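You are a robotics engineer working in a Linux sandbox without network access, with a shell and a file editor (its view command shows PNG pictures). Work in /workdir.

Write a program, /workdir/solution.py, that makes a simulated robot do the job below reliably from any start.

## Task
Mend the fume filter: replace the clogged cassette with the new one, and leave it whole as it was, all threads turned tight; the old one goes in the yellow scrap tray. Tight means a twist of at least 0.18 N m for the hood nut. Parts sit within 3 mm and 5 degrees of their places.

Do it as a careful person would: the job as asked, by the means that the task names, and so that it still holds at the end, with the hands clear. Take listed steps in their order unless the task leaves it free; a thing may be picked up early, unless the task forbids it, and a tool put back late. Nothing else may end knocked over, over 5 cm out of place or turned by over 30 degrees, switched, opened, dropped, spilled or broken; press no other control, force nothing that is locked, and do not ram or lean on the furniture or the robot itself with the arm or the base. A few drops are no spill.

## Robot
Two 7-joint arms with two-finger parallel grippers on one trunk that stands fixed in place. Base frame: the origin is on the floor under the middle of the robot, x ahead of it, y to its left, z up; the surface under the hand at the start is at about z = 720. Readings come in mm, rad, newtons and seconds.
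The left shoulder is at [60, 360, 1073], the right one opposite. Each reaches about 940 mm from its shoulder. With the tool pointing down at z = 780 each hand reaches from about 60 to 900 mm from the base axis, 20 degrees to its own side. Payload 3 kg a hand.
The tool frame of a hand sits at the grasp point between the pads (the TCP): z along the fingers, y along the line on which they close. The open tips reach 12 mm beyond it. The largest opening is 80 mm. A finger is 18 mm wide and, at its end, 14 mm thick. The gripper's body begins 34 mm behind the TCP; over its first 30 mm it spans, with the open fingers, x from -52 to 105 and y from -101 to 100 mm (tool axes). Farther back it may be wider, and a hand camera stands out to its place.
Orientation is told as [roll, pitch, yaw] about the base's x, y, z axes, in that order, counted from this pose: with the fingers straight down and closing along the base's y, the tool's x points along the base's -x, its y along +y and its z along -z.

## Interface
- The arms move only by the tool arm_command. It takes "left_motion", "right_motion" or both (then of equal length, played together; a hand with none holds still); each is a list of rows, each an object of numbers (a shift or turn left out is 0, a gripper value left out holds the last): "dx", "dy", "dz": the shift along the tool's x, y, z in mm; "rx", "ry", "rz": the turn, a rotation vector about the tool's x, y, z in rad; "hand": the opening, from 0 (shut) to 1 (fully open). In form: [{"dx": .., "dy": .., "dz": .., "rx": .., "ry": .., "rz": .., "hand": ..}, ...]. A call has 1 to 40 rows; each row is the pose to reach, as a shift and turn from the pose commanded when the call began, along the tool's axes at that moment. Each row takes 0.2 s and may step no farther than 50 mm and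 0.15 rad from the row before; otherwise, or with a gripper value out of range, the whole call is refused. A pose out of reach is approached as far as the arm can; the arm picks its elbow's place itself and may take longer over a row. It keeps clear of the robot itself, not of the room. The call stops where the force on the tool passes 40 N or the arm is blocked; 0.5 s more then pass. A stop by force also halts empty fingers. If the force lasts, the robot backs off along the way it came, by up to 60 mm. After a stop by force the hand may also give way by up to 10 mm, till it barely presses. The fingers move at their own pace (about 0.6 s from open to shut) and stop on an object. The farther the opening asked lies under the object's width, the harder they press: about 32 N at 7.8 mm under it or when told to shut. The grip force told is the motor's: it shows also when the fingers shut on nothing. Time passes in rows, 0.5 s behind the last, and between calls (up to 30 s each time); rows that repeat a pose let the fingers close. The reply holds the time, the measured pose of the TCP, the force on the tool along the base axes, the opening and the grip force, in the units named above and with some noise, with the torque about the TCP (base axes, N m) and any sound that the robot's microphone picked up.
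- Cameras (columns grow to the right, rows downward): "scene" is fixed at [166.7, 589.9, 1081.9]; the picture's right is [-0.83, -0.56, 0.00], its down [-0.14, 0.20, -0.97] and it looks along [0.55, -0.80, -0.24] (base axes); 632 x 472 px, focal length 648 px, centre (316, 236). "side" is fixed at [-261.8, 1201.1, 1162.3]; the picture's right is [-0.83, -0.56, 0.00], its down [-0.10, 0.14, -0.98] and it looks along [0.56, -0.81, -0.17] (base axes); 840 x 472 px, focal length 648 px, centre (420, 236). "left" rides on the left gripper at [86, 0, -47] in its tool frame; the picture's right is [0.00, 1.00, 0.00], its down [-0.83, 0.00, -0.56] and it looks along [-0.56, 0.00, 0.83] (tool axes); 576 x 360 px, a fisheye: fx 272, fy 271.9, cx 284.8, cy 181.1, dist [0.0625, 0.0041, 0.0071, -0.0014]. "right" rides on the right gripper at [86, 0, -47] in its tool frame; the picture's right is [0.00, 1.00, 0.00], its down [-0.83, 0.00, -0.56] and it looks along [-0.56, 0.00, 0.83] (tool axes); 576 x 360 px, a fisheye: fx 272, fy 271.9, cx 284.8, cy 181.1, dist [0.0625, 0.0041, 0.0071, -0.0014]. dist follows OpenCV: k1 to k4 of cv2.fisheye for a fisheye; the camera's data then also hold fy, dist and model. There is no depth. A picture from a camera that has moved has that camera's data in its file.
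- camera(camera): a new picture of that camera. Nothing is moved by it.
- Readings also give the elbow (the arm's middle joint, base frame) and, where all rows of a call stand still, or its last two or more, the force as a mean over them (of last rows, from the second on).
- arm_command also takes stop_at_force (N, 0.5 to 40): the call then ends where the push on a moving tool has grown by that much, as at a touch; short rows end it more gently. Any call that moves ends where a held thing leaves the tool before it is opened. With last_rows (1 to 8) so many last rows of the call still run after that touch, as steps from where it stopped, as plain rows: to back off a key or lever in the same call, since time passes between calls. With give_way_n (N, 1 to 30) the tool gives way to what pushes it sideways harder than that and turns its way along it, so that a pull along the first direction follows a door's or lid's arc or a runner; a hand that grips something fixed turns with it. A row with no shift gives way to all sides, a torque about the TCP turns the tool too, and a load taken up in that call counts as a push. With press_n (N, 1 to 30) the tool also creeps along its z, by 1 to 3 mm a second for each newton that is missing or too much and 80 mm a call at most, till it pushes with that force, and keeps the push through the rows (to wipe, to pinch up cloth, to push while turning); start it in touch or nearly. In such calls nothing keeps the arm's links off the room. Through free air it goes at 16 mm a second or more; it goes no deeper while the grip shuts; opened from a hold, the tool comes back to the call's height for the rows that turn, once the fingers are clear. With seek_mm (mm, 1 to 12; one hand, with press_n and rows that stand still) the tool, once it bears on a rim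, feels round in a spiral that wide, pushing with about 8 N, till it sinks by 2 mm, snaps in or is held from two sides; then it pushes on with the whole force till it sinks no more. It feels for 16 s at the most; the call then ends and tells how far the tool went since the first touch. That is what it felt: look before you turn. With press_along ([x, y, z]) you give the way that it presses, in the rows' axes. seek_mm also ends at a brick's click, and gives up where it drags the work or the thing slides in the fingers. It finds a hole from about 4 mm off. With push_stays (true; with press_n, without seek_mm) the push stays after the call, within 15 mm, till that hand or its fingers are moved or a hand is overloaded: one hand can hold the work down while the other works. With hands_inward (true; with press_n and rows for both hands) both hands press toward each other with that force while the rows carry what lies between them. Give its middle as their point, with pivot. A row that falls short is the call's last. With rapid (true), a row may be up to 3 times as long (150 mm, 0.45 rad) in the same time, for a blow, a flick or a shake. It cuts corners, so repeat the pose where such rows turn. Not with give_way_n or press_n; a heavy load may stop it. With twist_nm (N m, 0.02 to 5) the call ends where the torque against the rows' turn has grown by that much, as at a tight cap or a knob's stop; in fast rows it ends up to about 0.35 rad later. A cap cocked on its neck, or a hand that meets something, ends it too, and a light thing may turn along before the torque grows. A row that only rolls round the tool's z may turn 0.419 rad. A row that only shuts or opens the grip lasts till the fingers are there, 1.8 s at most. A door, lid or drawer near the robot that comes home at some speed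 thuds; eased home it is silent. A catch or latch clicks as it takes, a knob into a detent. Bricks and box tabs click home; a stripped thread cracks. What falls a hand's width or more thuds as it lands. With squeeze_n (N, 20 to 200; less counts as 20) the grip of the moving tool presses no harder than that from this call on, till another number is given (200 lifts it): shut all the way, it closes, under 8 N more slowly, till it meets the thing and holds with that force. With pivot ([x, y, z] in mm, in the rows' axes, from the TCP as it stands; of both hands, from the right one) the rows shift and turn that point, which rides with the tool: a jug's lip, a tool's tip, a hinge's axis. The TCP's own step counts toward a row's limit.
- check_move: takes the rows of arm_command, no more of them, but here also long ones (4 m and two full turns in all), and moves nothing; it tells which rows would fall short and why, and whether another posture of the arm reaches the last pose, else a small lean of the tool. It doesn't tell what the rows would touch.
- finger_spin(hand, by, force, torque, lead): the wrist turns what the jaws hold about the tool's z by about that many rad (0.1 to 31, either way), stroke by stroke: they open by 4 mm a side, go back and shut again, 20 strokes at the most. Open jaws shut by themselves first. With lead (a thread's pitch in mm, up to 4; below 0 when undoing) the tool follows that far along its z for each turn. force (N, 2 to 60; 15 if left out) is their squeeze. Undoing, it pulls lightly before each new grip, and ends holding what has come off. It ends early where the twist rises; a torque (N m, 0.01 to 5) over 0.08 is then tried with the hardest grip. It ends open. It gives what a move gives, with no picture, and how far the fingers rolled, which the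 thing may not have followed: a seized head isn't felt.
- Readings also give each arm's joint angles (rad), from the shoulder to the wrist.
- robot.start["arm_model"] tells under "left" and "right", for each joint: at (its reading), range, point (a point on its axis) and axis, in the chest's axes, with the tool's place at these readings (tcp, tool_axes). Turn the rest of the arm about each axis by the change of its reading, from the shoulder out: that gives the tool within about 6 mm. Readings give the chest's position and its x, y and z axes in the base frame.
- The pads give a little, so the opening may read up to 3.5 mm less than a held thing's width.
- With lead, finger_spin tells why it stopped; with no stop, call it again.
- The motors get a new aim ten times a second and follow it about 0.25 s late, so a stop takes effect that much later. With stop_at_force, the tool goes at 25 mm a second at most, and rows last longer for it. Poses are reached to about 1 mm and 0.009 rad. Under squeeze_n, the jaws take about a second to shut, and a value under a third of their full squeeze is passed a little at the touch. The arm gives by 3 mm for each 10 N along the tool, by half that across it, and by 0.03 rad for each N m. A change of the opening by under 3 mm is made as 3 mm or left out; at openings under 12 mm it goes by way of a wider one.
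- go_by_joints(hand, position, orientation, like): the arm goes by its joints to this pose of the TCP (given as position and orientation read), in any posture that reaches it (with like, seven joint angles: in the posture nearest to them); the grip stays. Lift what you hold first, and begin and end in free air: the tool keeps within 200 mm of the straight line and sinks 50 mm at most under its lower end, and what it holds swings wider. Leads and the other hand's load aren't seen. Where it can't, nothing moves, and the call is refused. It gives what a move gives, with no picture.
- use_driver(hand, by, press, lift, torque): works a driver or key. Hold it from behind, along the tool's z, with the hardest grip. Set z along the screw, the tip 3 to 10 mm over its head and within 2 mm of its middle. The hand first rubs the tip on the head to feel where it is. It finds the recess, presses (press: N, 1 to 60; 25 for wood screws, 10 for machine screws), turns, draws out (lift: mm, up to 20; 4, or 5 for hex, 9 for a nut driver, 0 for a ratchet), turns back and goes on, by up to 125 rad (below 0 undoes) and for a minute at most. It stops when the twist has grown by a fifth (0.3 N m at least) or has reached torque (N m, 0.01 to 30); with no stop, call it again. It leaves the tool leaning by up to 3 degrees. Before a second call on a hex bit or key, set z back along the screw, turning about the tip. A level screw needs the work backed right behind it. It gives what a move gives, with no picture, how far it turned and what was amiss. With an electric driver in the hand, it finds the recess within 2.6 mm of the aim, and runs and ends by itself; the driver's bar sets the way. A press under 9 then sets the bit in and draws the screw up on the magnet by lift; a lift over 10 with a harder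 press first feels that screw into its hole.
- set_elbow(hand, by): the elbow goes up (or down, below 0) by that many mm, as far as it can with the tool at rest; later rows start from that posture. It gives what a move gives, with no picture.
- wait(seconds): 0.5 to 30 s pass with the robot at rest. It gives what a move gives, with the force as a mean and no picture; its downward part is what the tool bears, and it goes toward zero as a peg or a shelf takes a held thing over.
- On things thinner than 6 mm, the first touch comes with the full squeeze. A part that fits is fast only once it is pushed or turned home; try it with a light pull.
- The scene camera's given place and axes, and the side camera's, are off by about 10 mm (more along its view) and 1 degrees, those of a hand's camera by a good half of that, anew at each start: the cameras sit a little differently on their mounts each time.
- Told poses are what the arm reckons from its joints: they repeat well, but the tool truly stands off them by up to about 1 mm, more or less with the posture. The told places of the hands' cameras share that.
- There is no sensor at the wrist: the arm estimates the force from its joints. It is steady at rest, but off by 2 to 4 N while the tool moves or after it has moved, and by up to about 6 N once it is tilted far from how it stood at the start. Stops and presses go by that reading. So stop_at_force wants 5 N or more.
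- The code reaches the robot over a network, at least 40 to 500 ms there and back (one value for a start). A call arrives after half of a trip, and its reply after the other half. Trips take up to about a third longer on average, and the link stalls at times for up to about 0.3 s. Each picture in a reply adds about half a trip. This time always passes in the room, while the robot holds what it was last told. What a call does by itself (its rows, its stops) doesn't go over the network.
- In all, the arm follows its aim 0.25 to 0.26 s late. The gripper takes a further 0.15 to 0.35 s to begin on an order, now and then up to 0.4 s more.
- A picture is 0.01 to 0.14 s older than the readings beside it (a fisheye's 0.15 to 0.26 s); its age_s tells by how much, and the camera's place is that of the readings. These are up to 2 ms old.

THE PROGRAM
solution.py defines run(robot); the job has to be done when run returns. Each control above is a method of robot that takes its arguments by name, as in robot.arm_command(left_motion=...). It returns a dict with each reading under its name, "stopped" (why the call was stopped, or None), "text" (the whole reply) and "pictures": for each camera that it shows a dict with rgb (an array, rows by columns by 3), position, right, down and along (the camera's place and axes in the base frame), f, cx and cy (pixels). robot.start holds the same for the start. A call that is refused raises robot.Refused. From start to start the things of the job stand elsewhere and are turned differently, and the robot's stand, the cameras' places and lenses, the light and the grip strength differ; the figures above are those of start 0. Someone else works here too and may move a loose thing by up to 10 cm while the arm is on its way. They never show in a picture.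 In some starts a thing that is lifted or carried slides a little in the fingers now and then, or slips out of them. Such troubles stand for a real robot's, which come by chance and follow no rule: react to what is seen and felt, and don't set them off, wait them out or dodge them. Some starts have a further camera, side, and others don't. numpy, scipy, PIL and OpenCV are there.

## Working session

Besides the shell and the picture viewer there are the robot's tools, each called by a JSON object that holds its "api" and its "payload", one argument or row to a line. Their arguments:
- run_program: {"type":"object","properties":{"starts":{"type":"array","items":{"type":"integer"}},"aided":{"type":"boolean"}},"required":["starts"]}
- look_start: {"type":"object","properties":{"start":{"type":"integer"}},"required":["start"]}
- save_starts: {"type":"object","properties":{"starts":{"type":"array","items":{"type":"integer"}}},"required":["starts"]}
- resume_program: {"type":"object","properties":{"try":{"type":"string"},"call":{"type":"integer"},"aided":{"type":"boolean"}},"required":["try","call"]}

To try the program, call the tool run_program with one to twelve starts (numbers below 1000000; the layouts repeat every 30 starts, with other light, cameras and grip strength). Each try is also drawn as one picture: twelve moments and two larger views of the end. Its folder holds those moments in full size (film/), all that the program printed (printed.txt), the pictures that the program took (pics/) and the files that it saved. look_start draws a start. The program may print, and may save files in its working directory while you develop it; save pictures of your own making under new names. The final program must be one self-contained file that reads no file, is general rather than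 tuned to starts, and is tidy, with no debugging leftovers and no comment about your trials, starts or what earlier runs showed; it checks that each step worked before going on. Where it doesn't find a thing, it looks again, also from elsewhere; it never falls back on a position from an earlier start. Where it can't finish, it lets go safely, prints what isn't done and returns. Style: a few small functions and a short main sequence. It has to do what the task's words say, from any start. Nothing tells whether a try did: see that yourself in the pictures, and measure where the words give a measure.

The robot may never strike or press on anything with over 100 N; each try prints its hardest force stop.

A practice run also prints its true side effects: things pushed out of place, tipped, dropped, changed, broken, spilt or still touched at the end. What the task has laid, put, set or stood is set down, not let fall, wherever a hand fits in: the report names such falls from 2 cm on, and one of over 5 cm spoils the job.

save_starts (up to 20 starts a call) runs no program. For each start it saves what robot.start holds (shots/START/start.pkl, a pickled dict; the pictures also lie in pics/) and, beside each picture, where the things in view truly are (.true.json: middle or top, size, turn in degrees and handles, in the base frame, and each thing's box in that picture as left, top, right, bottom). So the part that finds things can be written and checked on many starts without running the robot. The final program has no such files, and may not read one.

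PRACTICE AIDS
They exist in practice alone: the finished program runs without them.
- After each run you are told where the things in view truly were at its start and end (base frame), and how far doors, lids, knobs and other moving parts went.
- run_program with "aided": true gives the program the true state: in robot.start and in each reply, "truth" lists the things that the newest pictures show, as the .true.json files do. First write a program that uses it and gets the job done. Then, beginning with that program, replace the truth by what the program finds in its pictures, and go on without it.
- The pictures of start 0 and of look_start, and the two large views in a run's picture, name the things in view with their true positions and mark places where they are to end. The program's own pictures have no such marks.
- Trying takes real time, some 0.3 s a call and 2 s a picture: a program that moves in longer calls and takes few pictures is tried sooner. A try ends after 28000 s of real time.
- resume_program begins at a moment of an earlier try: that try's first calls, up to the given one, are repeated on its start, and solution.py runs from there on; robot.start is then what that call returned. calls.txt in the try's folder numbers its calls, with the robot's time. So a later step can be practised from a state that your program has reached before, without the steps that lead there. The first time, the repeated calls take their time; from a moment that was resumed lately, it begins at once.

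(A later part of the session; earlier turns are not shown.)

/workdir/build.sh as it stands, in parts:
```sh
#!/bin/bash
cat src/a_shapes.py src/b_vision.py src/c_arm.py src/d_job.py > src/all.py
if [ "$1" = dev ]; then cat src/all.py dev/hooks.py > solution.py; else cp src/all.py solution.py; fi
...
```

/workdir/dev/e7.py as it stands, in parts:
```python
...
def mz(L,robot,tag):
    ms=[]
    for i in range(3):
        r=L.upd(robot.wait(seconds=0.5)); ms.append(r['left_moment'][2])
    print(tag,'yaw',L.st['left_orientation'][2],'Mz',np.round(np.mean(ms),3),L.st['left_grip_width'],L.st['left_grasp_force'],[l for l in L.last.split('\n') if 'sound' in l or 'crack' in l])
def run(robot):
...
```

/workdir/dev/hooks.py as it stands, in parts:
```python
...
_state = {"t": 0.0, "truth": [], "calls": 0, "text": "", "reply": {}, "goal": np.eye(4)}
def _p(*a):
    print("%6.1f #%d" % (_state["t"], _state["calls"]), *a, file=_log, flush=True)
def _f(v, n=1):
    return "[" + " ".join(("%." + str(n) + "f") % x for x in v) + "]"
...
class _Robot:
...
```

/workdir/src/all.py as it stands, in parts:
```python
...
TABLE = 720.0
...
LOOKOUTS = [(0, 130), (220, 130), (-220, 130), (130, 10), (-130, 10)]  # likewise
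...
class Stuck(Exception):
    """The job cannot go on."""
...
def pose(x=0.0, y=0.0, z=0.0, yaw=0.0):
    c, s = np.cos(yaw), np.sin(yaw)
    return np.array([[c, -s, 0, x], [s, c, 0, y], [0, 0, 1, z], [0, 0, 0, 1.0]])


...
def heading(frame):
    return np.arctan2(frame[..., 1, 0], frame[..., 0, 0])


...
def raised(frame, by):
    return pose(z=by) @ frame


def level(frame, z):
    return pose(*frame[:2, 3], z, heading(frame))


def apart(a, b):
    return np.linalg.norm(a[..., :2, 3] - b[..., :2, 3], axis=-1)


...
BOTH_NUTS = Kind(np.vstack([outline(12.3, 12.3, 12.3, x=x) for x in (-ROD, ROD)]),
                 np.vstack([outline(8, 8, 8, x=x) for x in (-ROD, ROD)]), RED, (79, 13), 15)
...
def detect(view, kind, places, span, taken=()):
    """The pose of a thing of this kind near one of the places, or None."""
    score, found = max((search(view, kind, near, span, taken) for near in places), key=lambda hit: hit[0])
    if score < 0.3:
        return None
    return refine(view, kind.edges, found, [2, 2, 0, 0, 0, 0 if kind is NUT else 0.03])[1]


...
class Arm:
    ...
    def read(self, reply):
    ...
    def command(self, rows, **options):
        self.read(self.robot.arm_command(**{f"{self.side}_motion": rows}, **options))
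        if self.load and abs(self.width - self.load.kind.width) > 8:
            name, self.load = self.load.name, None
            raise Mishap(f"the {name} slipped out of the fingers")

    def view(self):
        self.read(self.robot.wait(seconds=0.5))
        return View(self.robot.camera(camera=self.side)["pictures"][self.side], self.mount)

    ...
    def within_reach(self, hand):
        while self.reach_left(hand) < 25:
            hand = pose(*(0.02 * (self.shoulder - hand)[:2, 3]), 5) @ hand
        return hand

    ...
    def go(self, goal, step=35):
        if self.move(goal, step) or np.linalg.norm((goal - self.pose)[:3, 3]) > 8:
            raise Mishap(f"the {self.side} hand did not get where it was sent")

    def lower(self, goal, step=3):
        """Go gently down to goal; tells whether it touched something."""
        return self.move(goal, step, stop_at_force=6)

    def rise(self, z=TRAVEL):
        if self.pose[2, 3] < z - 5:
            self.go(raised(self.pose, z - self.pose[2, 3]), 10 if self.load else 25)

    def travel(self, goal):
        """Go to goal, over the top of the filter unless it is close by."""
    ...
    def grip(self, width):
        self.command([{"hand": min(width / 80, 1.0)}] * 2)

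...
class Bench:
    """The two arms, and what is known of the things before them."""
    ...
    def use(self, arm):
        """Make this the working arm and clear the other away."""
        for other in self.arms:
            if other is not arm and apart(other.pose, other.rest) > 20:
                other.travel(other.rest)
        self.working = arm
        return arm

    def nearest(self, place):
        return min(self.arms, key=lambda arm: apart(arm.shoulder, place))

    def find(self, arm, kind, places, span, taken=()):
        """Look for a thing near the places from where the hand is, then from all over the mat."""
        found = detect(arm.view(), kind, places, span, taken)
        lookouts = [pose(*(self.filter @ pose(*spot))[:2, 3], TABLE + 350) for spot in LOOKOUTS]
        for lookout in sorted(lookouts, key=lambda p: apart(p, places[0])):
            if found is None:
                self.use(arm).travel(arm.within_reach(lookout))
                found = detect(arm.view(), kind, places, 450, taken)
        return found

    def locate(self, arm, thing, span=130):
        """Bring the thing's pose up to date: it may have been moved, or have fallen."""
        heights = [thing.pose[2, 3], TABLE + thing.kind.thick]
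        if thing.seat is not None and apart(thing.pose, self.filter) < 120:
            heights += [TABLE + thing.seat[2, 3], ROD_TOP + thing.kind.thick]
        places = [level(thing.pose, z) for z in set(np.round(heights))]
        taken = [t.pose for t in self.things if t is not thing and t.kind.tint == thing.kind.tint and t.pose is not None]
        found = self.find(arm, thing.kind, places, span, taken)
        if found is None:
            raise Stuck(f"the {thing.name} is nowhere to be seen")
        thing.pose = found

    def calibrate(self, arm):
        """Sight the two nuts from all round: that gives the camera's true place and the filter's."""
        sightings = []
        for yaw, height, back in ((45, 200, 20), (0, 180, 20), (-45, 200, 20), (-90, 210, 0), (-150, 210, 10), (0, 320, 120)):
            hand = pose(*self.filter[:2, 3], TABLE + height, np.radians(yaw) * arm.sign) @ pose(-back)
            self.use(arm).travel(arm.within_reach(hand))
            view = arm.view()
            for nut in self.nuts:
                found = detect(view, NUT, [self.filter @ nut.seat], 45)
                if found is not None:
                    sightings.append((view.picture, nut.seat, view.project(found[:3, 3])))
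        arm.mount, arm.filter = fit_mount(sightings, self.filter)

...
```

```bash
cd /workdir && for r in 009 010; do echo == $r; cut -c1-230 runs/${r}_start1/printed.txt | tail -42; done; grep -n "STOP\|spin 31\|seek\|move" runs/013_start3/log.txt | cut -c1-210 | sed -n 14,75p
```

```text
== 009
twist yaw -1.316 Mz 0.067 25.5 31.0 []
   TRUTH hood nut [([675.0, 86.0, 845.0], -36.0, 0, [838.0, 853.0])]
twist yaw -1.347 Mz 0.017 25.5 30.8 []
twist yaw -1.379 Mz -0.067 25.5 31.6 []
   TRUTH hood nut [([675.0, 86.0, 845.0], -36.0, 0, [838.0, 853.0])]
twist yaw -1.408 Mz -0.16 25.5 31.4 []
twist yaw -1.436 Mz -0.133 25.5 31.2 []
   TRUTH hood nut [([675.0, 86.0, 845.0], -36.0, 0, [838.0, 853.0])]
twist yaw -1.466 Mz -0.187 25.5 31.1 []
twist yaw -1.501 Mz -0.26 25.5 30.8 []
   TRUTH hood nut [([675.0, 86.0, 845.0], -36.0, 0, [838.0, 853.0])]
twist yaw -1.53 Mz -0.283 25.2 30.9 []
twist yaw -1.562 Mz -0.3 25.2 30.9 []
   TRUTH hood nut [([675.0, 86.0, 845.0], -34.0, 0, [838.0, 853.0])]
grip left t 1060.8 [675.2, 85.3, 853.7] [-0.007, 0.0, -1.561] F [-1.1, -2.0, 1.1] M [0.1, -0.1, -0.15] w 48.1 0.1 stop None
open yaw -1.561 Mz -0.15 48.1 0.0 []
   TRUTH hood nut [([675.0, 86.0, 845.0], -33.0, 0, [838.0, 853.0])]
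grip left t 1067.7 [675.2, 85.3, 853.6] [-0.005, 0.0, -1.566] F [-1.2, -2.0, 1.3] M [0.15, -0.16, -0.28] w 25.2 31.2 stop None
untwist yaw -1.534 Mz -0.34 25.2 31.0 []
untwist yaw -1.501 Mz -0.317 25.2 31.4 []
   TRUTH hood nut [([675.0, 86.0, 845.0], -29.0, 0, [838.0, 853.0])]
untwist yaw -1.471 Mz -0.34 25.2 31.1 []
untwist yaw -1.442 Mz -0.363 25.0 30.9 []
   TRUTH hood nut [([675.0, 86.0, 845.0], -25.0, 0, [838.0, 853.0])]
untwist yaw -1.412 Mz -0.407 25.0 30.5 []
untwist yaw -1.382 Mz -0.383 25.0 30.5 []
   TRUTH hood nut [([675.0, 86.0, 845.0], -21.0, 0, [838.0, 853.0])]
untwist yaw -1.355 Mz -0.41 25.0 30.7 []
untwist yaw -1.323 Mz -0.317 25.0 31.1 []
   TRUTH hood nut [([675.0, 86.0, 845.0], -18.0, 0, [838.0, 853.0])]
untwist yaw -1.293 Mz -0.277 25.0 31.3 []
untwist yaw -1.26 Mz -0.253 25.0 30.9 []
   TRUTH hood nut [([675.0, 86.0, 845.0], -14.0, 0, [838.0, 853.0])]
untwist yaw -1.236 Mz -0.14 25.0 31.2 []
untwist yaw -1.201 Mz -0.157 25.0 30.9 []
   TRUTH hood nut [([675.0, 86.0, 845.0], -10.0, 0, [838.0, 853.0])]
untwist yaw -1.171 Mz -0.22 25.0 31.2 []
untwist yaw -1.14 Mz -0.187 25.0 31.4 []
   TRUTH hood nut [([675.0, 86.0, 845.0], -6.0, 0, [838.0, 853.0])]
untwist yaw -1.108 Mz -0.207 25.0 31.2 []
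untwist yaw -1.082 Mz -0.157 25.0 31.1 []
   TRUTH hood nut [([675.0, 86.0, 845.0], -3.0, 0, [838.0, 853.0])]
== 010
grip left t 905.4 [675.2, 85.9, 853.6] [-0.004, 0.0, -0.836] F [-0.5, 1.4, 0.4] M [-0.24, -0.04, -0.12] w 25.0 30.7 stop None
twist left t 907.4 [675.2, 86.0, 853.6] [-0.003, 0.002, -1.082] F [-0.8, 0.4, 0.3] M [-0.16, -0.08, 0.02] w 25.2 31.5 stop None
{'stopped': None, 'time_s': 907.4}
grip left t 909.1 [675.2, 86.0, 853.5] [-0.004, 0.002, -1.093] F [-1.8, 0.6, 0.4] M [-0.14, -0.01, -0.16] w 39.0 0.0 stop None
   TRUTH hood nut [([675.0, 86.0, 845.0], -29.0, 0, [838.0, 853.0])]
grip left t 911.5 [675.2, 86.0, 853.6] [-0.004, 0.0, -1.087] F [-3.7, 1.4, 4.3] M [-0.15, -0.05, -0.02] w 25.2 31.1 stop None
twist left t 913.4 [675.2, 86.0, 853.6] [-0.003, 0.003, -1.333] F [-1.8, -0.6, -0.9] M [-0.02, -0.05, 0.02] w 25.5 30.9 stop None
{'stopped': None, 'time_s': 913.4}
grip left t 915.0 [675.2, 86.0, 853.6] [-0.004, 0.004, -1.339] F [-0.7, -0.1, -1.3] M [-0.06, 0.02, -0.17] w 38.5 0.1 stop None
   TRUTH hood nut [([675.0, 86.0, 845.0], -37.0, 0, [838.0, 853.0])]
grip left t 917.4 [675.2, 86.0, 853.6] [-0.003, 0.004, -1.335] F [-1.3, 0.1, 0.4] M [-0.06, 0.04, -0.07] w 25.5 31.2 stop None
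twist left t 919.3 [675.2, 85.6, 853.6] [-0.004, 0.004, -1.589] F [-1.2, 0.1, 0.6] M [-0.01, -0.04, -0.14] w 25.5 31.5 stop None
{'stopped': None, 'time_s': 919.3}
grip left t 921.8 [675.2, 85.6, 853.5] [-0.003, 0.002, -1.595] F [-1.2, 0.1, 0.6] M [-0.02, 0.0, -0.15] w 39.3 0.1 stop None
   TRUTH hood nut [([675.0, 86.0, 845.0], -38.0, 0, [838.0, 853.0])]
grip left t 924.0 [675.2, 85.6, 853.6] [-0.004, 0.0, -1.599] F [0.5, 0.0, 0.5] M [-0.06, 0.01, -0.28] w 25.2 31.5 stop None
twist left t 925.9 [675.2, 85.8, 853.6] [-0.005, 0.004, -1.827] F [0.6, -1.6, 0.9] M [0.11, -0.14, 0.1] w 25.2 31.1 stop None
{'stopped': None, 'time_s': 925.9}
grip left t 928.0 [675.2, 85.8, 853.5] [-0.002, 0.002, -1.831] F [-0.9, -1.4, 0.8] M [0.15, -0.1, -0.16] w 39.3 0.0 stop None
   TRUTH hood nut [([675.0, 86.0, 845.0], -41.0, 0, [838.0, 853.0])]
grip left t 930.3 [675.2, 85.9, 853.5] [0.0, 0.0, -1.824] F [1.4, -1.8, 0.5] M [0.04, -0.25, 0.0] w 25.2 31.3 stop None
twist left t 932.1 [675.6, 86.5, 853.4] [-0.002, -0.006, -2.086] F [2.9, 1.0, -0.5] M [-0.11, -0.12, 0.03] w 25.7 31.3 stop None
{'stopped': None, 'time_s': 932.1}
grip left t 933.9 [675.2, 86.1, 853.4] [-0.002, -0.006, -2.087] F [-1.8, -0.3, 0.1] M [0.01, -0.08, -0.04] w 38.5 0.0 stop None
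   TRUTH hood nut [([675.0, 86.0, 845.0], -44.0, 0, [838.0, 853.0])]
grip left t 936.4 [675.3, 86.0, 853.4] [0.0, -0.006, -2.087] F [0.5, -0.8, 0.1] M [0.08, 0.05, -0.05] w 25.5 30.7 stop None
twist left t 938.3 [675.6, 86.3, 853.4] [-0.002, 0.0, -2.332] F [-1.5, 2.7, 1.0] M [-0.34, -0.38, 0.01] w 25.2 31.0 stop None
{'stopped': None, 'time_s': 938.3}
grip left t 940.0 [674.7, 85.9, 853.5] [-0.002, 0.0, -2.342] F [-1.5, 0.2, 0.1] M [-0.07, -0.03, 0.02] w 39.0 0.0 stop None
   TRUTH hood nut [([675.0, 86.0, 845.0], -44.0, 0, [838.0, 853.0])]
--- finger_spin
{'stopped': 'the twist at the wrist rose to the torque asked for', 'time_s': 953.4, 'fingers rolled': 0.017, 'strokes': 2}
spin left t 953.4 [674.9, 86.0, 853.6] [0.0, 0.0, -2.428] F [-0.1, 0.0, 0.0] M [0.06, -0.03, -0.08] w 39.0 0.0 stop the twist at the wrist rose to the torque asked for
   TRUTH hood nut [([675.0, 86.0, 845.0], -47.0, 0, [838.0, 853.0])]
{'stopped': 'it turns too hard, or the strokes slip, at about 0.63 N m', 'time_s': 972.0, 'fingers rolled': 1.047, 'strokes': 3}
spin left t 972.0 [675.6, 86.1, 854.3] [-0.003, 0.002, 3.023] F [-1.7, -0.4, 0.3] M [-0.02, -0.13, -0.15] w 39.5 0.0 stop it turns too hard, or the strokes slip, at about 0.63 N m
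   TRUTH hood nut [([675.0, 86.0, 845.0], -55.0, 0, [838.0, 853.0])]
172:1391.9 #287   move {'stop_at_force': 6} True [773.4 53.1 859.1][-0.3 -0.4 -174.6] F[-3.9 -0.2 1.2] M[0.33 0.05 -0.02] w 24.9
173:1454.2 #288   spin 31 rolled 16.581  [774.8 53.2 856.5] F[-0.2 -1.7 0.3] M[0.20 -0.02 0.11] w 38.9 [([775.0, 54.0, 848.0], 46.0)]
174:1518.0 #289   spin 31 rolled 15.708  [774.8 52.9 854.4] F[-0.7 -2.4 -0.8] M[0.30 -0.06 0.03] w 38.9 [([775.0, 54.0, 846.0], -136.0)]
175:1562.8 #290   spin 31 rolled 3.648 the twist at the wrist rose to the torque asked for [775.0 53.1 853.2] F[0.9 -1.2 0.5] M[0.02 0.11 0.04] w 38.9 [([775.0, 54.0, 845.0], -22.0)]
176:1636.8 #291   spin 31 rolled 5.812 the twist at the wrist rose to the torque asked for [779.1 59.8 861.0] F[0.1 -2.3 -1.5] M[0.22 0.09 0.06] w 39.6 [([775.0, 54.0, 845.0], -37.0)]
177:1664.9 #292   spin 31 rolled 1.012 the grip shut on nothing [779.5 59.6 866.2] F[-0.4 -2.5 0.2] M[0.28 0.06 0.01] w 0.0 [([775.0, 54.0, 845.0], -37.0)]
178:1667.0 #293   spin 31 rolled 0.0 the jaws are shut, and hold nothing [779.5 59.6 866.2] F[-0.3 -2.5 0.3] M[0.28 0.07 0.01] w 0.0 [([775.0, 54.0, 845.0], -37.0)]
198:1895.8 #315   seek stopped in row 2 (left hand): it sank and bears again, or is held from two sides; the commanded pose is now the measured one [774.0 54.3 866.4][0.3 0.0 -59.9] [0.9, -1.6, -1.8] F[-0.6 0.2
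199:1899.9 #316   move {'press_n': 5} False [775.8 53.4 866.5][0.1 0.5 -174.4] F[2.8 -1.8 3.7] M[-0.09 0.27 0.05] w 24.6
200:1901.5 #317   move {'stop_at_force': 6} True [775.8 53.4 866.5][0.1 0.5 -174.5] F[3.8 -3.7 -2.4] M[0.10 0.21 0.04] w 24.6
201:1963.8 #318   spin 31 rolled 16.581  [774.5 53.2 864.2] F[-0.3 -0.3 1.2] M[0.09 0.00 0.05] w 38.5 [([775.0, 54.0, 848.0], -75.0)]
202:2026.5 #319   spin 31 rolled 15.708  [774.3 53.7 862.7] F[-0.4 -0.3 -1.3] M[0.02 0.15 0.10] w 38.7 [([775.0, 54.0, 846.0], 104.0)]
203:2062.9 #320   spin 31 rolled 3.648 the twist at the wrist rose to the torque asked for [774.7 53.2 862.3] F[-0.3 -0.2 -0.3] M[-0.06 0.03 0.10] w 38.7 [([775.0, 54.0, 845.0], -141.0)]
204:2094.8 #321   spin 31 rolled 3.386 the grip shut on nothing [773.0 54.1 864.9] F[-2.3 -1.6 -0.7] M[0.13 -0.25 0.14] w 0.0 [([775.0, 54.0, 845.0], -147.0)]
205:2096.9 #322   spin 31 rolled 0.0 the jaws are shut, and hold nothing [773.0 54.0 864.9] F[-2.3 -1.6 -0.7] M[0.12 -0.24 0.14] w 0.0 [([775.0, 54.0, 845.0], -147.0)]
226:2322.5 #344   seek stopped in row 2 (left hand): it sank and bears again, or is held from two sides; the commanded pose is now the measured one [768.8 62.3 863.7][0.5 -0.4 -60.1] [-2.8, 3.0, -5.1] F[1.9 -1.
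227:2326.6 #345   move {'press_n': 5} False [769.5 62.0 863.8][0.3 0.7 -174.9] F[1.0 -3.1 4.9] M[0.21 0.01 -0.06] w 24.6
228:2328.2 #346   move {'stop_at_force': 6} False [768.8 61.7 868.1][0.1 0.4 -174.8] F[0.1 -0.9 -1.0] M[0.00 0.12 -0.06] w 24.6
244:2372.5 #372   seek stopped in row 2 (left hand): it sank and bears again, or is held from two sides; the commanded pose is now the measured one [774.8 53.2 858.8][-0.2 0.0 -60.1] [-1.5, 2.4, -2.4] F[-1.5 -0
245:2376.6 #373   move {'press_n': 5} False [774.6 53.2 858.5][0.0 -0.2 -174.7] F[-4.5 -1.0 3.7] M[0.08 0.09 0.04] w 24.9
246:2378.4 #374   move {'stop_at_force': 6} True [774.5 53.2 858.5][0.0 -0.2 -174.6] F[-0.6 -2.4 -2.3] M[0.09 0.09 0.03] w 24.9
247:2440.7 #375   spin 31 rolled 16.581  [774.4 53.4 856.4] F[-1.5 -2.4 -0.7] M[0.07 -0.11 0.06] w 38.9 [([775.0, 54.0, 848.0], -135.0)]
248:2504.4 #376   spin 31 rolled 15.708  [774.6 53.0 854.1] F[1.0 -0.6 -2.1] M[-0.07 0.28 0.04] w 38.9 [([775.0, 54.0, 846.0], 45.0)]
249:2540.6 #377   spin 31 rolled 3.665 the twist at the wrist rose to the torque asked for [774.8 53.1 853.5] F[0.6 -1.5 -0.9] M[0.12 0.19 0.16] w 38.9 [([775.0, 54.0, 845.0], 160.0)]
250:2609.1 #378   spin 31 rolled 4.782  [773.3 53.3 857.6] F[0.2 -2.1 -1.0] M[0.19 0.16 0.10] w 39.2 [([775.0, 54.0, 845.0], 144.0)]
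251:2655.6 #379   spin 31 rolled 4.904 the arm has no room for the strokes [772.7 60.0 862.8] F[2.1 -4.2 0.3] M[0.24 0.09 0.10] w 24.6 [([775.0, 54.0, 845.0], 139.0)]
252:2686.5 #380   spin 31 rolled 0.035 the arm has no room for the strokes [772.5 60.6 864.5] F[1.2 -3.0 0.5] M[0.14 0.18 0.17] w 24.6 [([775.0, 54.0, 845.0], 139.0)]
274:2965.9 #406   seek stopped in row 2 (left hand): it sank and bears again, or is held from two sides; the commanded pose is now the measured one [773.8 55.1 867.4][-0.1 0.0 -60.3] [0.6, -2.0, -1.8] F[-2.4 -0
275:2970.0 #407   move {'press_n': 5} False [776.7 53.7 867.0][0.4 0.4 -174.9] F[8.4 -3.6 3.0] M[-0.02 0.16 0.01] w 24.4
276:2971.2 #408   move {'stop_at_force': 6} True [776.7 53.7 867.0][0.4 0.6 -174.8] F[5.5 -2.4 -2.0] M[-0.17 0.13 0.07] w 24.4
277:3033.6 #409   spin 31 rolled 16.581  [774.7 53.2 864.5] F[0.4 0.3 0.7] M[-0.13 0.05 0.11] w 38.7 [([775.0, 54.0, 848.0], -105.0)]
278:3096.3 #410   spin 31 rolled 15.708  [774.8 53.3 862.1] F[0.1 -1.1 -1.9] M[0.03 0.02 0.05] w 38.7 [([775.0, 54.0, 846.0], 75.0)]
279:3174.0 #411   spin 31 rolled 7.732 the grip shut on nothing [776.1 54.5 866.1] F[-0.1 -1.5 -1.8] M[-0.04 0.14 0.21] w 0.0 [([775.0, 54.0, 845.0], 172.0)]
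280:3176.1 #412   spin 31 rolled 0.0 the jaws are shut, and hold nothing [776.1 54.5 866.1] F[-0.1 -1.5 -1.8] M[-0.03 0.15 0.22] w 0.0 [([775.0, 54.0, 845.0], 172.0)]
300:3410.1 #434   seek stopped in row 2 (left hand): it sank and bears again, or is held from two sides; the commanded pose is now the measured one [775.2 52.6 859.1][-0.4 -0.5 -60.4] [-1.9, 3.3, -2.4] F[-0.4 -
301:3414.2 #435   move {'press_n': 5} False [773.8 53.0 858.9][0.2 -0.3 -175.0] F[-3.1 1.6 4.3] M[0.26 0.25 0.14] w 25.3
302:3415.8 #436   move {'stop_at_force': 6} True [773.8 53.0 858.9][0.2 -0.3 -174.9] F[-4.8 1.9 -0.9] M[0.21 0.27 0.12] w 25.3
303:3478.2 #437   spin 31 rolled 16.581  [774.4 53.4 857.7] F[0.9 0.0 0.9] M[-0.03 0.10 0.14] w 40.0 [([775.0, 54.0, 848.0], -77.0)]
304:3540.9 #438   spin 31 rolled 15.708  [774.5 53.1 855.4] F[2.2 -0.4 -1.3] M[-0.04 0.35 0.06] w 38.9 [([775.0, 54.0, 846.0], 103.0)]
305:3585.4 #439   spin 31 rolled 4.084 the twist at the wrist rose to the torque asked for [774.8 53.4 854.1] F[0.3 -0.2 0.6] M[-0.09 0.18 0.02] w 38.9 [([775.0, 54.0, 845.0], -149.0)]
306:3648.3 #440   spin 31 rolled 5.219 the twist at the wrist rose to the torque asked for [774.8 53.3 857.5] F[1.3 0.3 0.6] M[-0.15 0.31 0.10] w 38.9 [([775.0, 54.0, 845.0], -169.0)]
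307:3682.7 #441   spin 31 rolled 3.927 the grip shut on nothing [785.8 71.9 858.8] F[1.0 -0.7 1.7] M[0.03 0.19 0.23] w 0.0 []
308:3684.9 #442   spin 31 rolled 0.0 the jaws are shut, and hold nothing [785.8 71.9 859.0] F[1.1 -0.5 1.3] M[0.01 0.20 0.22] w 0.0 []
330:3970.7 #465   seek stopped in row 2 (left hand): it sank and bears again, or is held from two sides; the commanded pose is now the measured one [774.3 53.7 866.6][0.6 -0.2 -60.2] [1.3, -3.4, -2.1] F[0.7 -0.
331:3974.8 #466   move {'press_n': 5} False [775.0 53.3 866.1][0.2 0.7 -174.9] F[-1.7 0.0 6.1] M[-0.33 0.16 0.29] w 24.6
332:3976.5 #467   move {'stop_at_force': 6} True [775.0 53.2 866.1][0.0 0.7 -174.9] F[-0.5 -0.1 1.0] M[-0.13 0.14 0.27] w 24.6
333:4039.1 #468   spin 31 rolled 16.581  [774.6 53.1 865.4] F[2.3 0.2 -0.1] M[-0.23 0.39 0.03] w 38.7 [([775.0, 54.0, 848.0], -105.0)]
334:4102.3 #469   spin 31 rolled 15.708  [775.0 52.9 862.6] F[0.3 -0.4 -1.5] M[-0.01 0.22 0.12] w 38.7 [([775.0, 54.0, 846.0], 74.0)]
335:4138.7 #470   spin 31 rolled 3.648 it turns too hard, or the strokes slip, at about 0.37 N m [774.8 53.4 861.7] F[1.5 -2.2 1.2] M[0.27 0.34 -0.01] w 38.7 [([775.0, 54.0, 845.0], -170.0)]
336:4177.8 #471   spin 31 rolled 2.513 the grip shut on nothing [774.1 53.9 865.3] F[1.0 -0.4 0.5] M[-0.14 0.28 0.10] w 0.0 [([775.0, 54.0, 845.0], 178.0)]
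337:4179.9 #472   spin 31 rolled 0.0 the jaws are shut, and hold nothing [774.1 53.8 865.3] F[1.0 -0.3 0.4] M[-0.14 0.28 0.09] w 0.0 [([775.0, 54.0, 845.0], 179.0)]
357:4402.5 #494   seek stopped in row 2 (left hand): it sank and bears again, or is held from two sides; the commanded pose is now the measured one [775.5 52.7 861.0][-0.2 0.0 -60.4] [0.2, 0.7, 0.0] F[-1.2 0.7 
358:4406.5 #495   move {'press_n': 5} False [773.7 53.0 860.5][0.0 -0.4 -175.0] F[-10.2 4.2 4.9] M[-0.01 0.16 0.14] w 24.9
359:4408.2 #496   move {'stop_at_force': 6} True [773.7 53.0 860.5][0.0 -0.4 -175.0] F[-4.6 1.9 1.1] M[0.05 0.22 0.01] w 24.9
360:4470.9 #497   spin 31 rolled 16.581  [774.7 53.1 858.4] F[-1.0 -0.5 0.3] M[-0.02 0.13 0.14] w 38.9 [([775.0, 54.0, 848.0], 165.0)]
361:4533.7 #498   spin 31 rolled 15.708  [774.7 52.9 856.6] F[0.4 2.3 0.9] M[-0.37 0.22 0.24] w 38.9 [([775.0, 54.0, 846.0], -16.0)]
362:4578.4 #499   spin 31 rolled 4.084 the twist at the wrist rose to the torque asked for [774.1 53.2 854.7] F[-0.6 0.4 -0.3] M[-0.07 0.02 -0.10] w 39.2 [([775.0, 54.0, 845.0], 85.0)]
363:4648.9 #500   spin 31 rolled 8.029  [773.7 56.0 860.9] F[-0.6 1.1 -0.1] M[-0.26 0.03 -0.08] w 39.2 [([775.0, 54.0, 845.0], 65.0)]
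364:4699.2 #501   spin 31 rolled 2.234 it turns too hard, or the strokes slip, at about 0.12 N m [775.8 53.7 868.0] F[-0.7 -0.2 0.2] M[-0.12 -0.02 0.08] w 38.9 [([775.0, 54.0, 845.0], 66.0)]
365:4702.3 #502   spin 31 rolled 0.0 the jaws are shut, and hold nothing [775.8 53.7 868.0] F[-0.6 -0.2 0.3] M[-0.11 -0.01 0.07] w 0.0 [([775.0, 54.0, 845.0], 66.0)]
387:4958.8 #525 !! Mishap the hood nut slipped out of the fingers in seek
```

```bash
cd /workdir && grep -n "finger_spin" runs/010_start1/solution.py; python3 - <<'EOF'
p='src/d_job.py'; s=open(p).read()
old=s[s.index('    def find(self, arm'):s.index('    def calibrate(')]
new='''    def find(self, arm, kind, places, span, taken=()):
        """Look for a thing near the places from where the hand is, then from all over the mat."""
        found = detect(arm.view(), kind, places, span, taken)
        lookouts = [pose(*(self.filter @ pose(*spot))[:2, 3], TABLE + 350) for spot in LOOKOUTS]
        for lookout in sorted(lookouts, key=lambda p: apart(p, places[0])):
            if found is None:
                self.use(arm).travel(arm.within_reach(lookout))
                found = detect(arm.view(), kind, places, 450, taken)
        return found

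    def locate(self, arm, thing, span=130):
        """Bring the thing's pose up to date: it may have been moved, or have fallen."""
        places = [thing.pose]
        if thing.pose[2, 3] > TABLE + thing.kind.thick + 10 and not thing.seated:
            places = [level(thing.pose, TABLE + z) for z in (thing.kind.thick, thing.seat[2, 3])]
        taken = [t.pose for t in self.things if t is not thing and t.kind.tint == thing.kind.tint and t.pose is not None]
        found = self.find(arm, thing.kind, places, span, taken)
        if found is None:
            raise Stuck(f"the {thing.name} is nowhere to be seen")
        thing.pose = found

'''
EOF
cat > dev/exp_twist.py <<'EOF'

def run(robot):
    robot=_Robot(robot); bench=Bench(robot)
    nuts = bench.find(bench.arms[1], BOTH_NUTS, [raised(bench.filter, 133)], 450)
    bench.filter=level(nuts,TABLE)
    arm=bench.nearest(bench.filter); bench.calibrate(arm); bench.filter=arm.filter
    nut=min(bench.nuts,key=lambda n:apart(arm.shoulder,arm.filter@n.seat)); nut.pose=arm.filter@nut.seat
    P=level(nut.pose,853); hand=pose(*P[:2,3],853,np.radians(40)*arm.sign)
    arm.travel(raised(hand,50)); arm.grip(49); arm.view(); arm.lower(hand,5)
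    def yaw():
        c=[t for t in _state["truth"] if t.get("name")=="hood nut"]; t=min(c,key=lambda t:np.hypot(*(np.array(t["centre"][:2])-P[:2,3]))); return t["yaw"]
    def sp(by,**k):
        y0=yaw(); r=arm.read(robot.finger_spin(hand=arm.side,by=by,**k))
        _p("SP",by,k,"yaw",y0,"->",yaw(),"rolled",r["fingers rolled"],"strokes",r["strokes"],arm.stopped,_f((arm.pose-hand)[:3,3]), "CRACK" if "crack" in r["text"] else "")
        arm.grip(49); arm.go(hand,10)
    sp(-1.2,force=30)
    arm.grip(0); _p("grip force",_state["reply"][arm.side+"_grasp_force"])
    out=[]
    for i in range(26):
        arm.command([{"rz":0.04},{"rz":0.08}]); out.append((round(float(np.degrees(heading(arm.pose)))),yaw(),_state["reply"][arm.side+"_moment"][2]))
    _p("CURVE",out)
    arm.grip(49); arm.go(hand,10)
    for F,T in ((30,.4),(15,.4),(30,.5),(15,.5),(30,.3),(30,.4)):
        sp(-2.3,force=30); sp(31,force=F,lead=1.0,torque=T)
    sp(0.8,force=15,torque=.4); sp(0.8,force=30,torque=.4); sp(0.8,force=30,torque=.6)
    arm.rise()
EOF
cat src/all.py dev/hooks.py dev/exp_twist.py > solution.py
```

```text
48:    print('--- finger_spin')
50:        r=L.upd(robot.finger_spin(hand='left',by=2,force=40,lead=0,torque=tq)); extra(r); L.brief('spin'); L.pic(); tr(L,'hood nut')
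```

{"api": "run_program", "payload": {
  "starts": [2,4,5,7,9,10],
  "aided": true
}}

```text
start 2: the program ran to its end; ended at 555 s after 104 calls; force stops 0; side effects: none; picture: runs/014_start2/film.png
truly, at the start (base frame, mm): carbon cassette middle [725.0, -30.0, 780.0], turned -90.0 degrees; new cassette middle [621.0, 149.0, 730.0], turned -98.0 degrees; fleece cassette middle [725.0, -30.0, 820.0], turned -90.0 degrees; inlet hood middle [725.0, -30.0, 847.0], turned -90.0 degrees; hood nut middle [725.0, 36.0, 845.0], turned -90.0 degrees; hood nut middle [725.0, -96.0, 845.0], turned -90.0 degrees; clogged cassette middle [725.0, -30.0, 800.0], turned -90.0 degrees; yellow scrap tray top [607.0, -252.0, 724.0], turned -95.0 degrees; yellow scrap tray middle [607.0, -252.0, 732.0], turned -95.0 degrees; whale rib middle [625.0, 394.0, 770.0], turned -90.0 degrees; whale rib middle [624.0, 358.0, 750.0], turned -90.0 degrees; whale rib middle [625.0, 430.0, 757.0], turned -90.0 degrees; leaflet middle [911.0, 250.0, 853.0], turned 90.0 degrees; rib comb middle [625.0, 430.0, 729.0], turned -90.0 degrees; whale rib middle [625.0, 466.0, 743.0], turned -90.0 degrees; whale rib middle [625.0, 502.0, 766.0], turned -90.0 degrees
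truly, at the end (base frame, mm): carbon cassette middle [725.0, -30.0, 780.0], turned -90.0 degrees; new cassette middle [621.0, 149.0, 730.0], turned -98.0 degrees; fleece cassette middle [725.0, -30.0, 820.0], turned -90.0 degrees; inlet hood middle [725.0, -30.0, 847.0], turned -90.0 degrees; hood nut middle [725.0, 36.0, 845.0], turned -90.0 degrees; hood nut middle [725.0, -96.0, 845.0], turned -123.0 degrees; clogged cassette middle [725.0, -30.0, 800.0], turned -90.0 degrees; yellow scrap tray top [607.0, -252.0, 724.0], turned -95.0 degrees; leaflet middle [909.0, -195.0, 853.0], turned -90.0 degrees; yellow scrap tray middle [607.0, -252.0, 732.0], turned -95.0 degrees; digit tube middle [1049.0, -120.0, 759.0], turned 100.0 degrees; digit tube middle [1049.0, -70.0, 759.0], turned 105.0 degrees; dot lamp middle [1049.0, -20.0, 748.0], turned 90.0 degrees; tube holder middle [1075.0, -95.0, 727.0], turned 90.0 degrees; digit tube middle [1101.0, -120.0, 759.0], turned 70.0 degrees; digit tube middle [1101.0, -70.0, 759.0], turned 50.0 degrees

start 4: the program ran to its end; ended at 691 s after 108 calls; force stops 1, the hardest at 45 N; side effects: none; picture: runs/014_start4/film.png
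truly, at the start (base frame, mm): carbon cassette middle [675.0, 20.0, 780.0], turned -90.0 degrees; new cassette middle [604.0, 214.0, 730.0], turned 143.0 degrees; fleece cassette middle [675.0, 20.0, 820.0], turned -90.0 degrees; inlet hood middle [675.0, 20.0, 847.0], turned -90.0 degrees; hood nut middle [675.0, 86.0, 845.0], turned -90.0 degrees; hood nut middle [675.0, -46.0, 845.0], turned -90.0 degrees; clogged cassette middle [675.0, 20.0, 800.0], turned -90.0 degrees; yellow scrap tray top [600.0, -201.0, 724.0], turned -123.0 degrees; vacuum former sheet frame middle [605.0, -680.0, 1023.0], slid to 190.0 (shut 0.0, open 190.0); yellow scrap tray middle [600.0, -201.0, 732.0], turned -123.0 degrees; whale rib middle [574.0, 408.0, 750.0], turned -90.0 degrees; whale rib middle [575.0, 444.0, 770.0], turned -90.0 degrees; leaflet middle [859.0, -145.0, 853.0], turned -90.0 degrees
truly, at the end (base frame, mm): carbon cassette middle [675.0, 20.0, 780.0], turned -90.0 degrees; new cassette middle [604.0, 214.0, 730.0], turned 143.0 degrees; fleece cassette middle [675.0, 20.0, 820.0], turned -89.0 degrees; inlet hood middle [674.0, 20.0, 847.0], turned -90.0 degrees; hood nut middle [675.0, 86.0, 845.0], turned 167.0 degrees; hood nut middle [675.0, -46.0, 845.0], turned -71.0 degrees; clogged cassette middle [674.0, 20.0, 800.0], turned -90.0 degrees; yellow scrap tray top [600.0, -201.0, 724.0], turned -123.0 degrees; leaflet middle [861.0, 300.0, 853.0], turned 90.0 degrees; leaflet middle [859.0, -145.0, 853.0], turned -90.0 degrees; yellow scrap tray middle [600.0, -201.0, 732.0], turned -123.0 degrees; dot lamp middle [999.0, 30.0, 748.0], turned 90.0 degrees; whale rib middle [574.0, 408.0, 750.0], turned -90.0 degrees; digit tube middle [999.0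, -20.0, 759.0], turned 105.0 degrees; clock cover middle [998.0, 230.0, 734.0], turned 90.0 degrees; whale rib middle [575.0, 444.0, 770.0], turned -90.0 degrees
truly, parts that move: vacuum former sheet frame slides from 0 (shut) to 190 (open) mm: 190 at the start, 190 to 190 on the way, 190 at the end

start 5: the program ran to its end; ended at 630 s after 108 calls; force stops 1, the hardest at 40 N; side effects: none; picture: runs/014_start5/film.png
truly, at the start (base frame, mm): carbon cassette middle [725.0, 120.0, 780.0], turned -90.0 degrees; new cassette middle [637.0, 270.0, 730.0], turned -131.0 degrees; fleece cassette middle [725.0, 120.0, 820.0], turned -90.0 degrees; inlet hood middle [725.0, 120.0, 847.0], turned -90.0 degrees; hood nut middle [725.0, 186.0, 845.0], turned -90.0 degrees; hood nut middle [725.0, 54.0, 845.0], turned -90.0 degrees; clogged cassette middle [725.0, 120.0, 800.0], turned -90.0 degrees; yellow scrap tray top [632.0, -70.0, 724.0], turned -75.0 degrees; vacuum former sheet frame middle [655.0, -580.0, 1023.0], slid to 190.0 (shut 0.0, open 190.0); yellow scrap tray middle [632.0, -70.0, 732.0], turned -75.0 degrees; whale rib middle [625.0, 544.0, 770.0], turned -90.0 degrees; whale rib middle [624.0, 508.0, 750.0], turned -90.0 degrees
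truly, at the end (base frame, mm): carbon cassette middle [725.0, 120.0, 780.0], turned -90.0 degrees; new cassette middle [637.0, 270.0, 730.0], turned -131.0 degrees; fleece cassette middle [725.0, 120.0, 820.0], turned -89.0 degrees; inlet hood middle [725.0, 120.0, 847.0], turned -90.0 degrees; hood nut middle [725.0, 186.0, 845.0], turned 151.0 degrees; hood nut middle [725.0, 54.0, 845.0], turned -88.0 degrees; clogged cassette middle [725.0, 120.0, 800.0], turned -90.0 degrees; yellow scrap tray top [632.0, -70.0, 724.0], turned -75.0 degrees; leaflet middle [905.0, -42.0, 853.0], turned -92.0 degrees; leaflet middle [911.0, 400.0, 853.0], turned 90.0 degrees; yellow scrap tray middle [632.0, -70.0, 732.0], turned -75.0 degrees; dot lamp middle [1049.0, 130.0, 748.0], turned 90.0 degrees; vacuum former sheet frame middle [655.0, -580.0, 1023.0], slid to 190.0 (shut 0.0, open 190.0); digit tube middle [1049.0, 80.0, 759.0], turned 105.0 degrees; whale rib middle [624.0, 508.0, 750.0], turned -90.0 degrees; whale rib middle [625.0, 544.0, 770.0], turned -90.0 degrees
truly, parts that move: vacuum former sheet frame slides from 0 (shut) to 190 (open) mm: 190 at the start, 190 to 190 on the way, 190 at the end

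start 7: the program ran to its end; ended at 619 s after 107 calls; force stops 0; side effects: none; picture: runs/014_start7/film.png
truly, at the start (base frame, mm): carbon cassette middle [675.0, 70.0, 780.0], turned -90.0 degrees; new cassette middle [593.0, 247.0, 730.0], turned -23.0 degrees; fleece cassette middle [675.0, 70.0, 820.0], turned -90.0 degrees; inlet hood middle [675.0, 70.0, 847.0], turned -90.0 degrees; hood nut middle [675.0, 136.0, 845.0], turned -90.0 degrees; hood nut middle [675.0, 4.0, 845.0], turned -90.0 degrees; clogged cassette middle [675.0, 70.0, 800.0], turned -90.0 degrees; yellow scrap tray top [565.0, -117.0, 724.0], turned -114.0 degrees; whale rib middle [574.0, 458.0, 750.0], turned -90.0 degrees; whale rib middle [575.0, 494.0, 770.0], turned -90.0 degrees; yellow scrap tray middle [565.0, -117.0, 732.0], turned -114.0 degrees; vacuum former sheet frame middle [605.0, -630.0, 1023.0], slid to 190.0 (shut 0.0, open 190.0)
truly, at the end (base frame, mm): carbon cassette middle [675.0, 69.0, 780.0], turned -90.0 degrees; new cassette middle [593.0, 247.0, 730.0], turned -23.0 degrees; fleece cassette middle [674.0, 69.0, 820.0], turned -90.0 degrees; inlet hood middle [676.0, 69.0, 847.0], turned -90.0 degrees; hood nut middle [675.0, 136.0, 845.0], turned -140.0 degrees; hood nut middle [675.0, 4.0, 846.0], turned 14.0 degrees; clogged cassette middle [675.0, 69.0, 800.0], turned -90.0 degrees; yellow scrap tray top [565.0, -117.0, 724.0], turned -114.0 degrees; leaflet middle [847.0, -89.0, 853.0], turned -88.0 degrees; leaflet middle [861.0, 350.0, 853.0], turned 90.0 degrees; yellow scrap tray middle [565.0, -117.0, 732.0], turned -114.0 degrees; dot lamp middle [999.0, 80.0, 748.0], turned 90.0 degrees; vacuum former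 sheet frame middle [605.0, -630.0, 1023.0], slid to 190.0 (shut 0.0, open 190.0); digit tube middle [999.0, 30.0, 759.0], turned 105.0 degrees; whale rib middle [574.0, 458.0, 750.0], turned -90.0 degrees; whale rib middle [575.0, 494.0, 770.0], turned -90.0 degrees
truly, parts that move: vacuum former sheet frame slides from 0 (shut) to 190 (open) mm: 190 at the start, 190 to 190 on the way, 190 at the end

start 9: the program ran to its end; ended at 567 s after 108 calls; force stops 0; side effects: none; picture: runs/014_start9/film.png
truly, at the start (base frame, mm): carbon cassette middle [675.0, 120.0, 780.0], turned -90.0 degrees; new cassette middle [569.0, 407.0, 730.0], turned 16.0 degrees; fleece cassette middle [675.0, 120.0, 820.0], turned -90.0 degrees; inlet hood middle [675.0, 120.0, 847.0], turned -90.0 degrees; hood nut middle [675.0, 186.0, 845.0], turned -90.0 degrees; hood nut middle [675.0, 54.0, 845.0], turned -90.0 degrees; clogged cassette middle [675.0, 120.0, 800.0], turned -90.0 degrees; yellow scrap tray top [635.0, -110.0, 724.0], turned -87.0 degrees; leaflet middle [852.0, -48.0, 853.0], turned -90.0 degrees; whale rib middle [574.0, 508.0, 750.0], turned -90.0 degrees; yellow scrap tray middle [635.0, -110.0, 732.0], turned -87.0 degrees; whale rib middle [575.0, 544.0, 770.0], turned -90.0 degrees; whale rib middle [575.0, 580.0, 757.0], turned -90.0 degrees; vacuum former sheet frame middle [605.0, -580.0, 1023.0], slid to 190.0 (shut 0.0, open 190.0); rib comb middle [575.0, 580.0, 729.0], turned -90.0 degrees
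truly, at the end (base frame, mm): carbon cassette middle [675.0, 120.0, 780.0], turned -90.0 degrees; new cassette middle [569.0, 407.0, 730.0], turned 16.0 degrees; fleece cassette middle [675.0, 120.0, 820.0], turned -90.0 degrees; inlet hood middle [675.0, 120.0, 847.0], turned -90.0 degrees; hood nut middle [675.0, 186.0, 845.0], turned -132.0 degrees; hood nut middle [675.0, 54.0, 845.0], turned -90.0 degrees; clogged cassette middle [675.0, 120.0, 800.0], turned -90.0 degrees; yellow scrap tray top [635.0, -110.0, 724.0], turned -87.0 degrees; leaflet middle [852.0, -48.0, 853.0], turned -90.0 degrees; leaflet middle [861.0, 400.0, 853.0], turned 90.0 degrees; vacuum former sheet frame middle [605.0, -580.0, 1023.0], slid to 190.0 (shut 0.0, open 190.0); yellow scrap tray middle [635.0, -110.0, 732.0], turned -87.0 degrees; whale rib middle [574.0, 508.0, 750.0], turned -90.0 degrees; digit tube middle [999.0, 30.0, 759.0], turned 100.0 degrees; clock cover middle [998.0, 330.0, 734.0], turned 90.0 degrees; whale rib middle [575.0, 544.0, 770.0], turned -90.0 degrees
truly, parts that move: vacuum former sheet frame slides from 0 (shut) to 190 (open) mm: 190 at the start, 190 to 190 on the way, 190 at the end

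start 10: the program ran to its end; ended at 613 s after 107 calls; force stops 0; side effects: none; picture: runs/014_start10/film.png
truly, at the start (base frame, mm): carbon cassette middle [675.0, 70.0, 780.0], turned -90.0 degrees; new cassette middle [609.0, 242.0, 730.0], turned 165.0 degrees; fleece cassette middle [675.0, 70.0, 820.0], turned -90.0 degrees; inlet hood middle [675.0, 70.0, 847.0], turned -90.0 degrees; hood nut middle [675.0, 136.0, 845.0], turned -90.0 degrees; hood nut middle [675.0, 4.0, 845.0], turned -90.0 degrees; clogged cassette middle [675.0, 70.0, 800.0], turned -90.0 degrees; yellow scrap tray top [537.0, -174.0, 724.0], turned -98.0 degrees; yellow scrap tray middle [537.0, -174.0, 732.0], turned -98.0 degrees; whale rib middle [575.0, 494.0, 770.0], turned -90.0 degrees; leaflet middle [859.0, -95.0, 853.0], turned -90.0 degrees; whale rib middle [574.0, 458.0, 750.0], turned -90.0 degrees; leaflet middle [861.0, 350.0, 853.0], turned 90.0 degrees; vacuum former sheet frame middle [605.0, -630.0, 1023.0], slid to 190.0 (shut 0.0, open 190.0); whale rib middle [575.0, 530.0, 757.0], turned -90.0 degrees; rib comb middle [575.0, 530.0, 729.0], turned -90.0 degrees
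truly, at the end (base frame, mm): carbon cassette middle [675.0, 70.0, 780.0], turned -90.0 degrees; new cassette middle [609.0, 242.0, 730.0], turned 165.0 degrees; fleece cassette middle [675.0, 70.0, 820.0], turned -90.0 degrees; inlet hood middle [675.0, 70.0, 847.0], turned -90.0 degrees; hood nut middle [675.0, 136.0, 845.0], turned -130.0 degrees; hood nut middle [675.0, 4.0, 845.0], turned -90.0 degrees; clogged cassette middle [675.0, 70.0, 800.0], turned -90.0 degrees; yellow scrap tray top [537.0, -174.0, 724.0], turned -98.0 degrees; leaflet middle [859.0, -95.0, 853.0], turned -90.0 degrees; leaflet middle [861.0, 350.0, 853.0], turned 90.0 degrees; vacuum former sheet frame middle [605.0, -630.0, 1023.0], slid to 190.0 (shut 0.0, open 190.0); digit tube middle [999.0, 30.0, 759.0], turned 105.0 degrees; whale rib middle [574.0, 458.0, 750.0], turned -90.0 degrees; yellow scrap tray middle [537.0, -174.0, 732.0], turned -98.0 degrees; digit tube middle [999.0, -20.0, 759.0], turned 100.0 degrees; clock cover middle [998.0, 280.0, 734.0], turned 90.0 degrees
truly, parts that move: vacuum former sheet frame slides from 0 (shut) to 190 (open) mm: 190 at the start, 190 to 190 on the way, 190 at the end
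```

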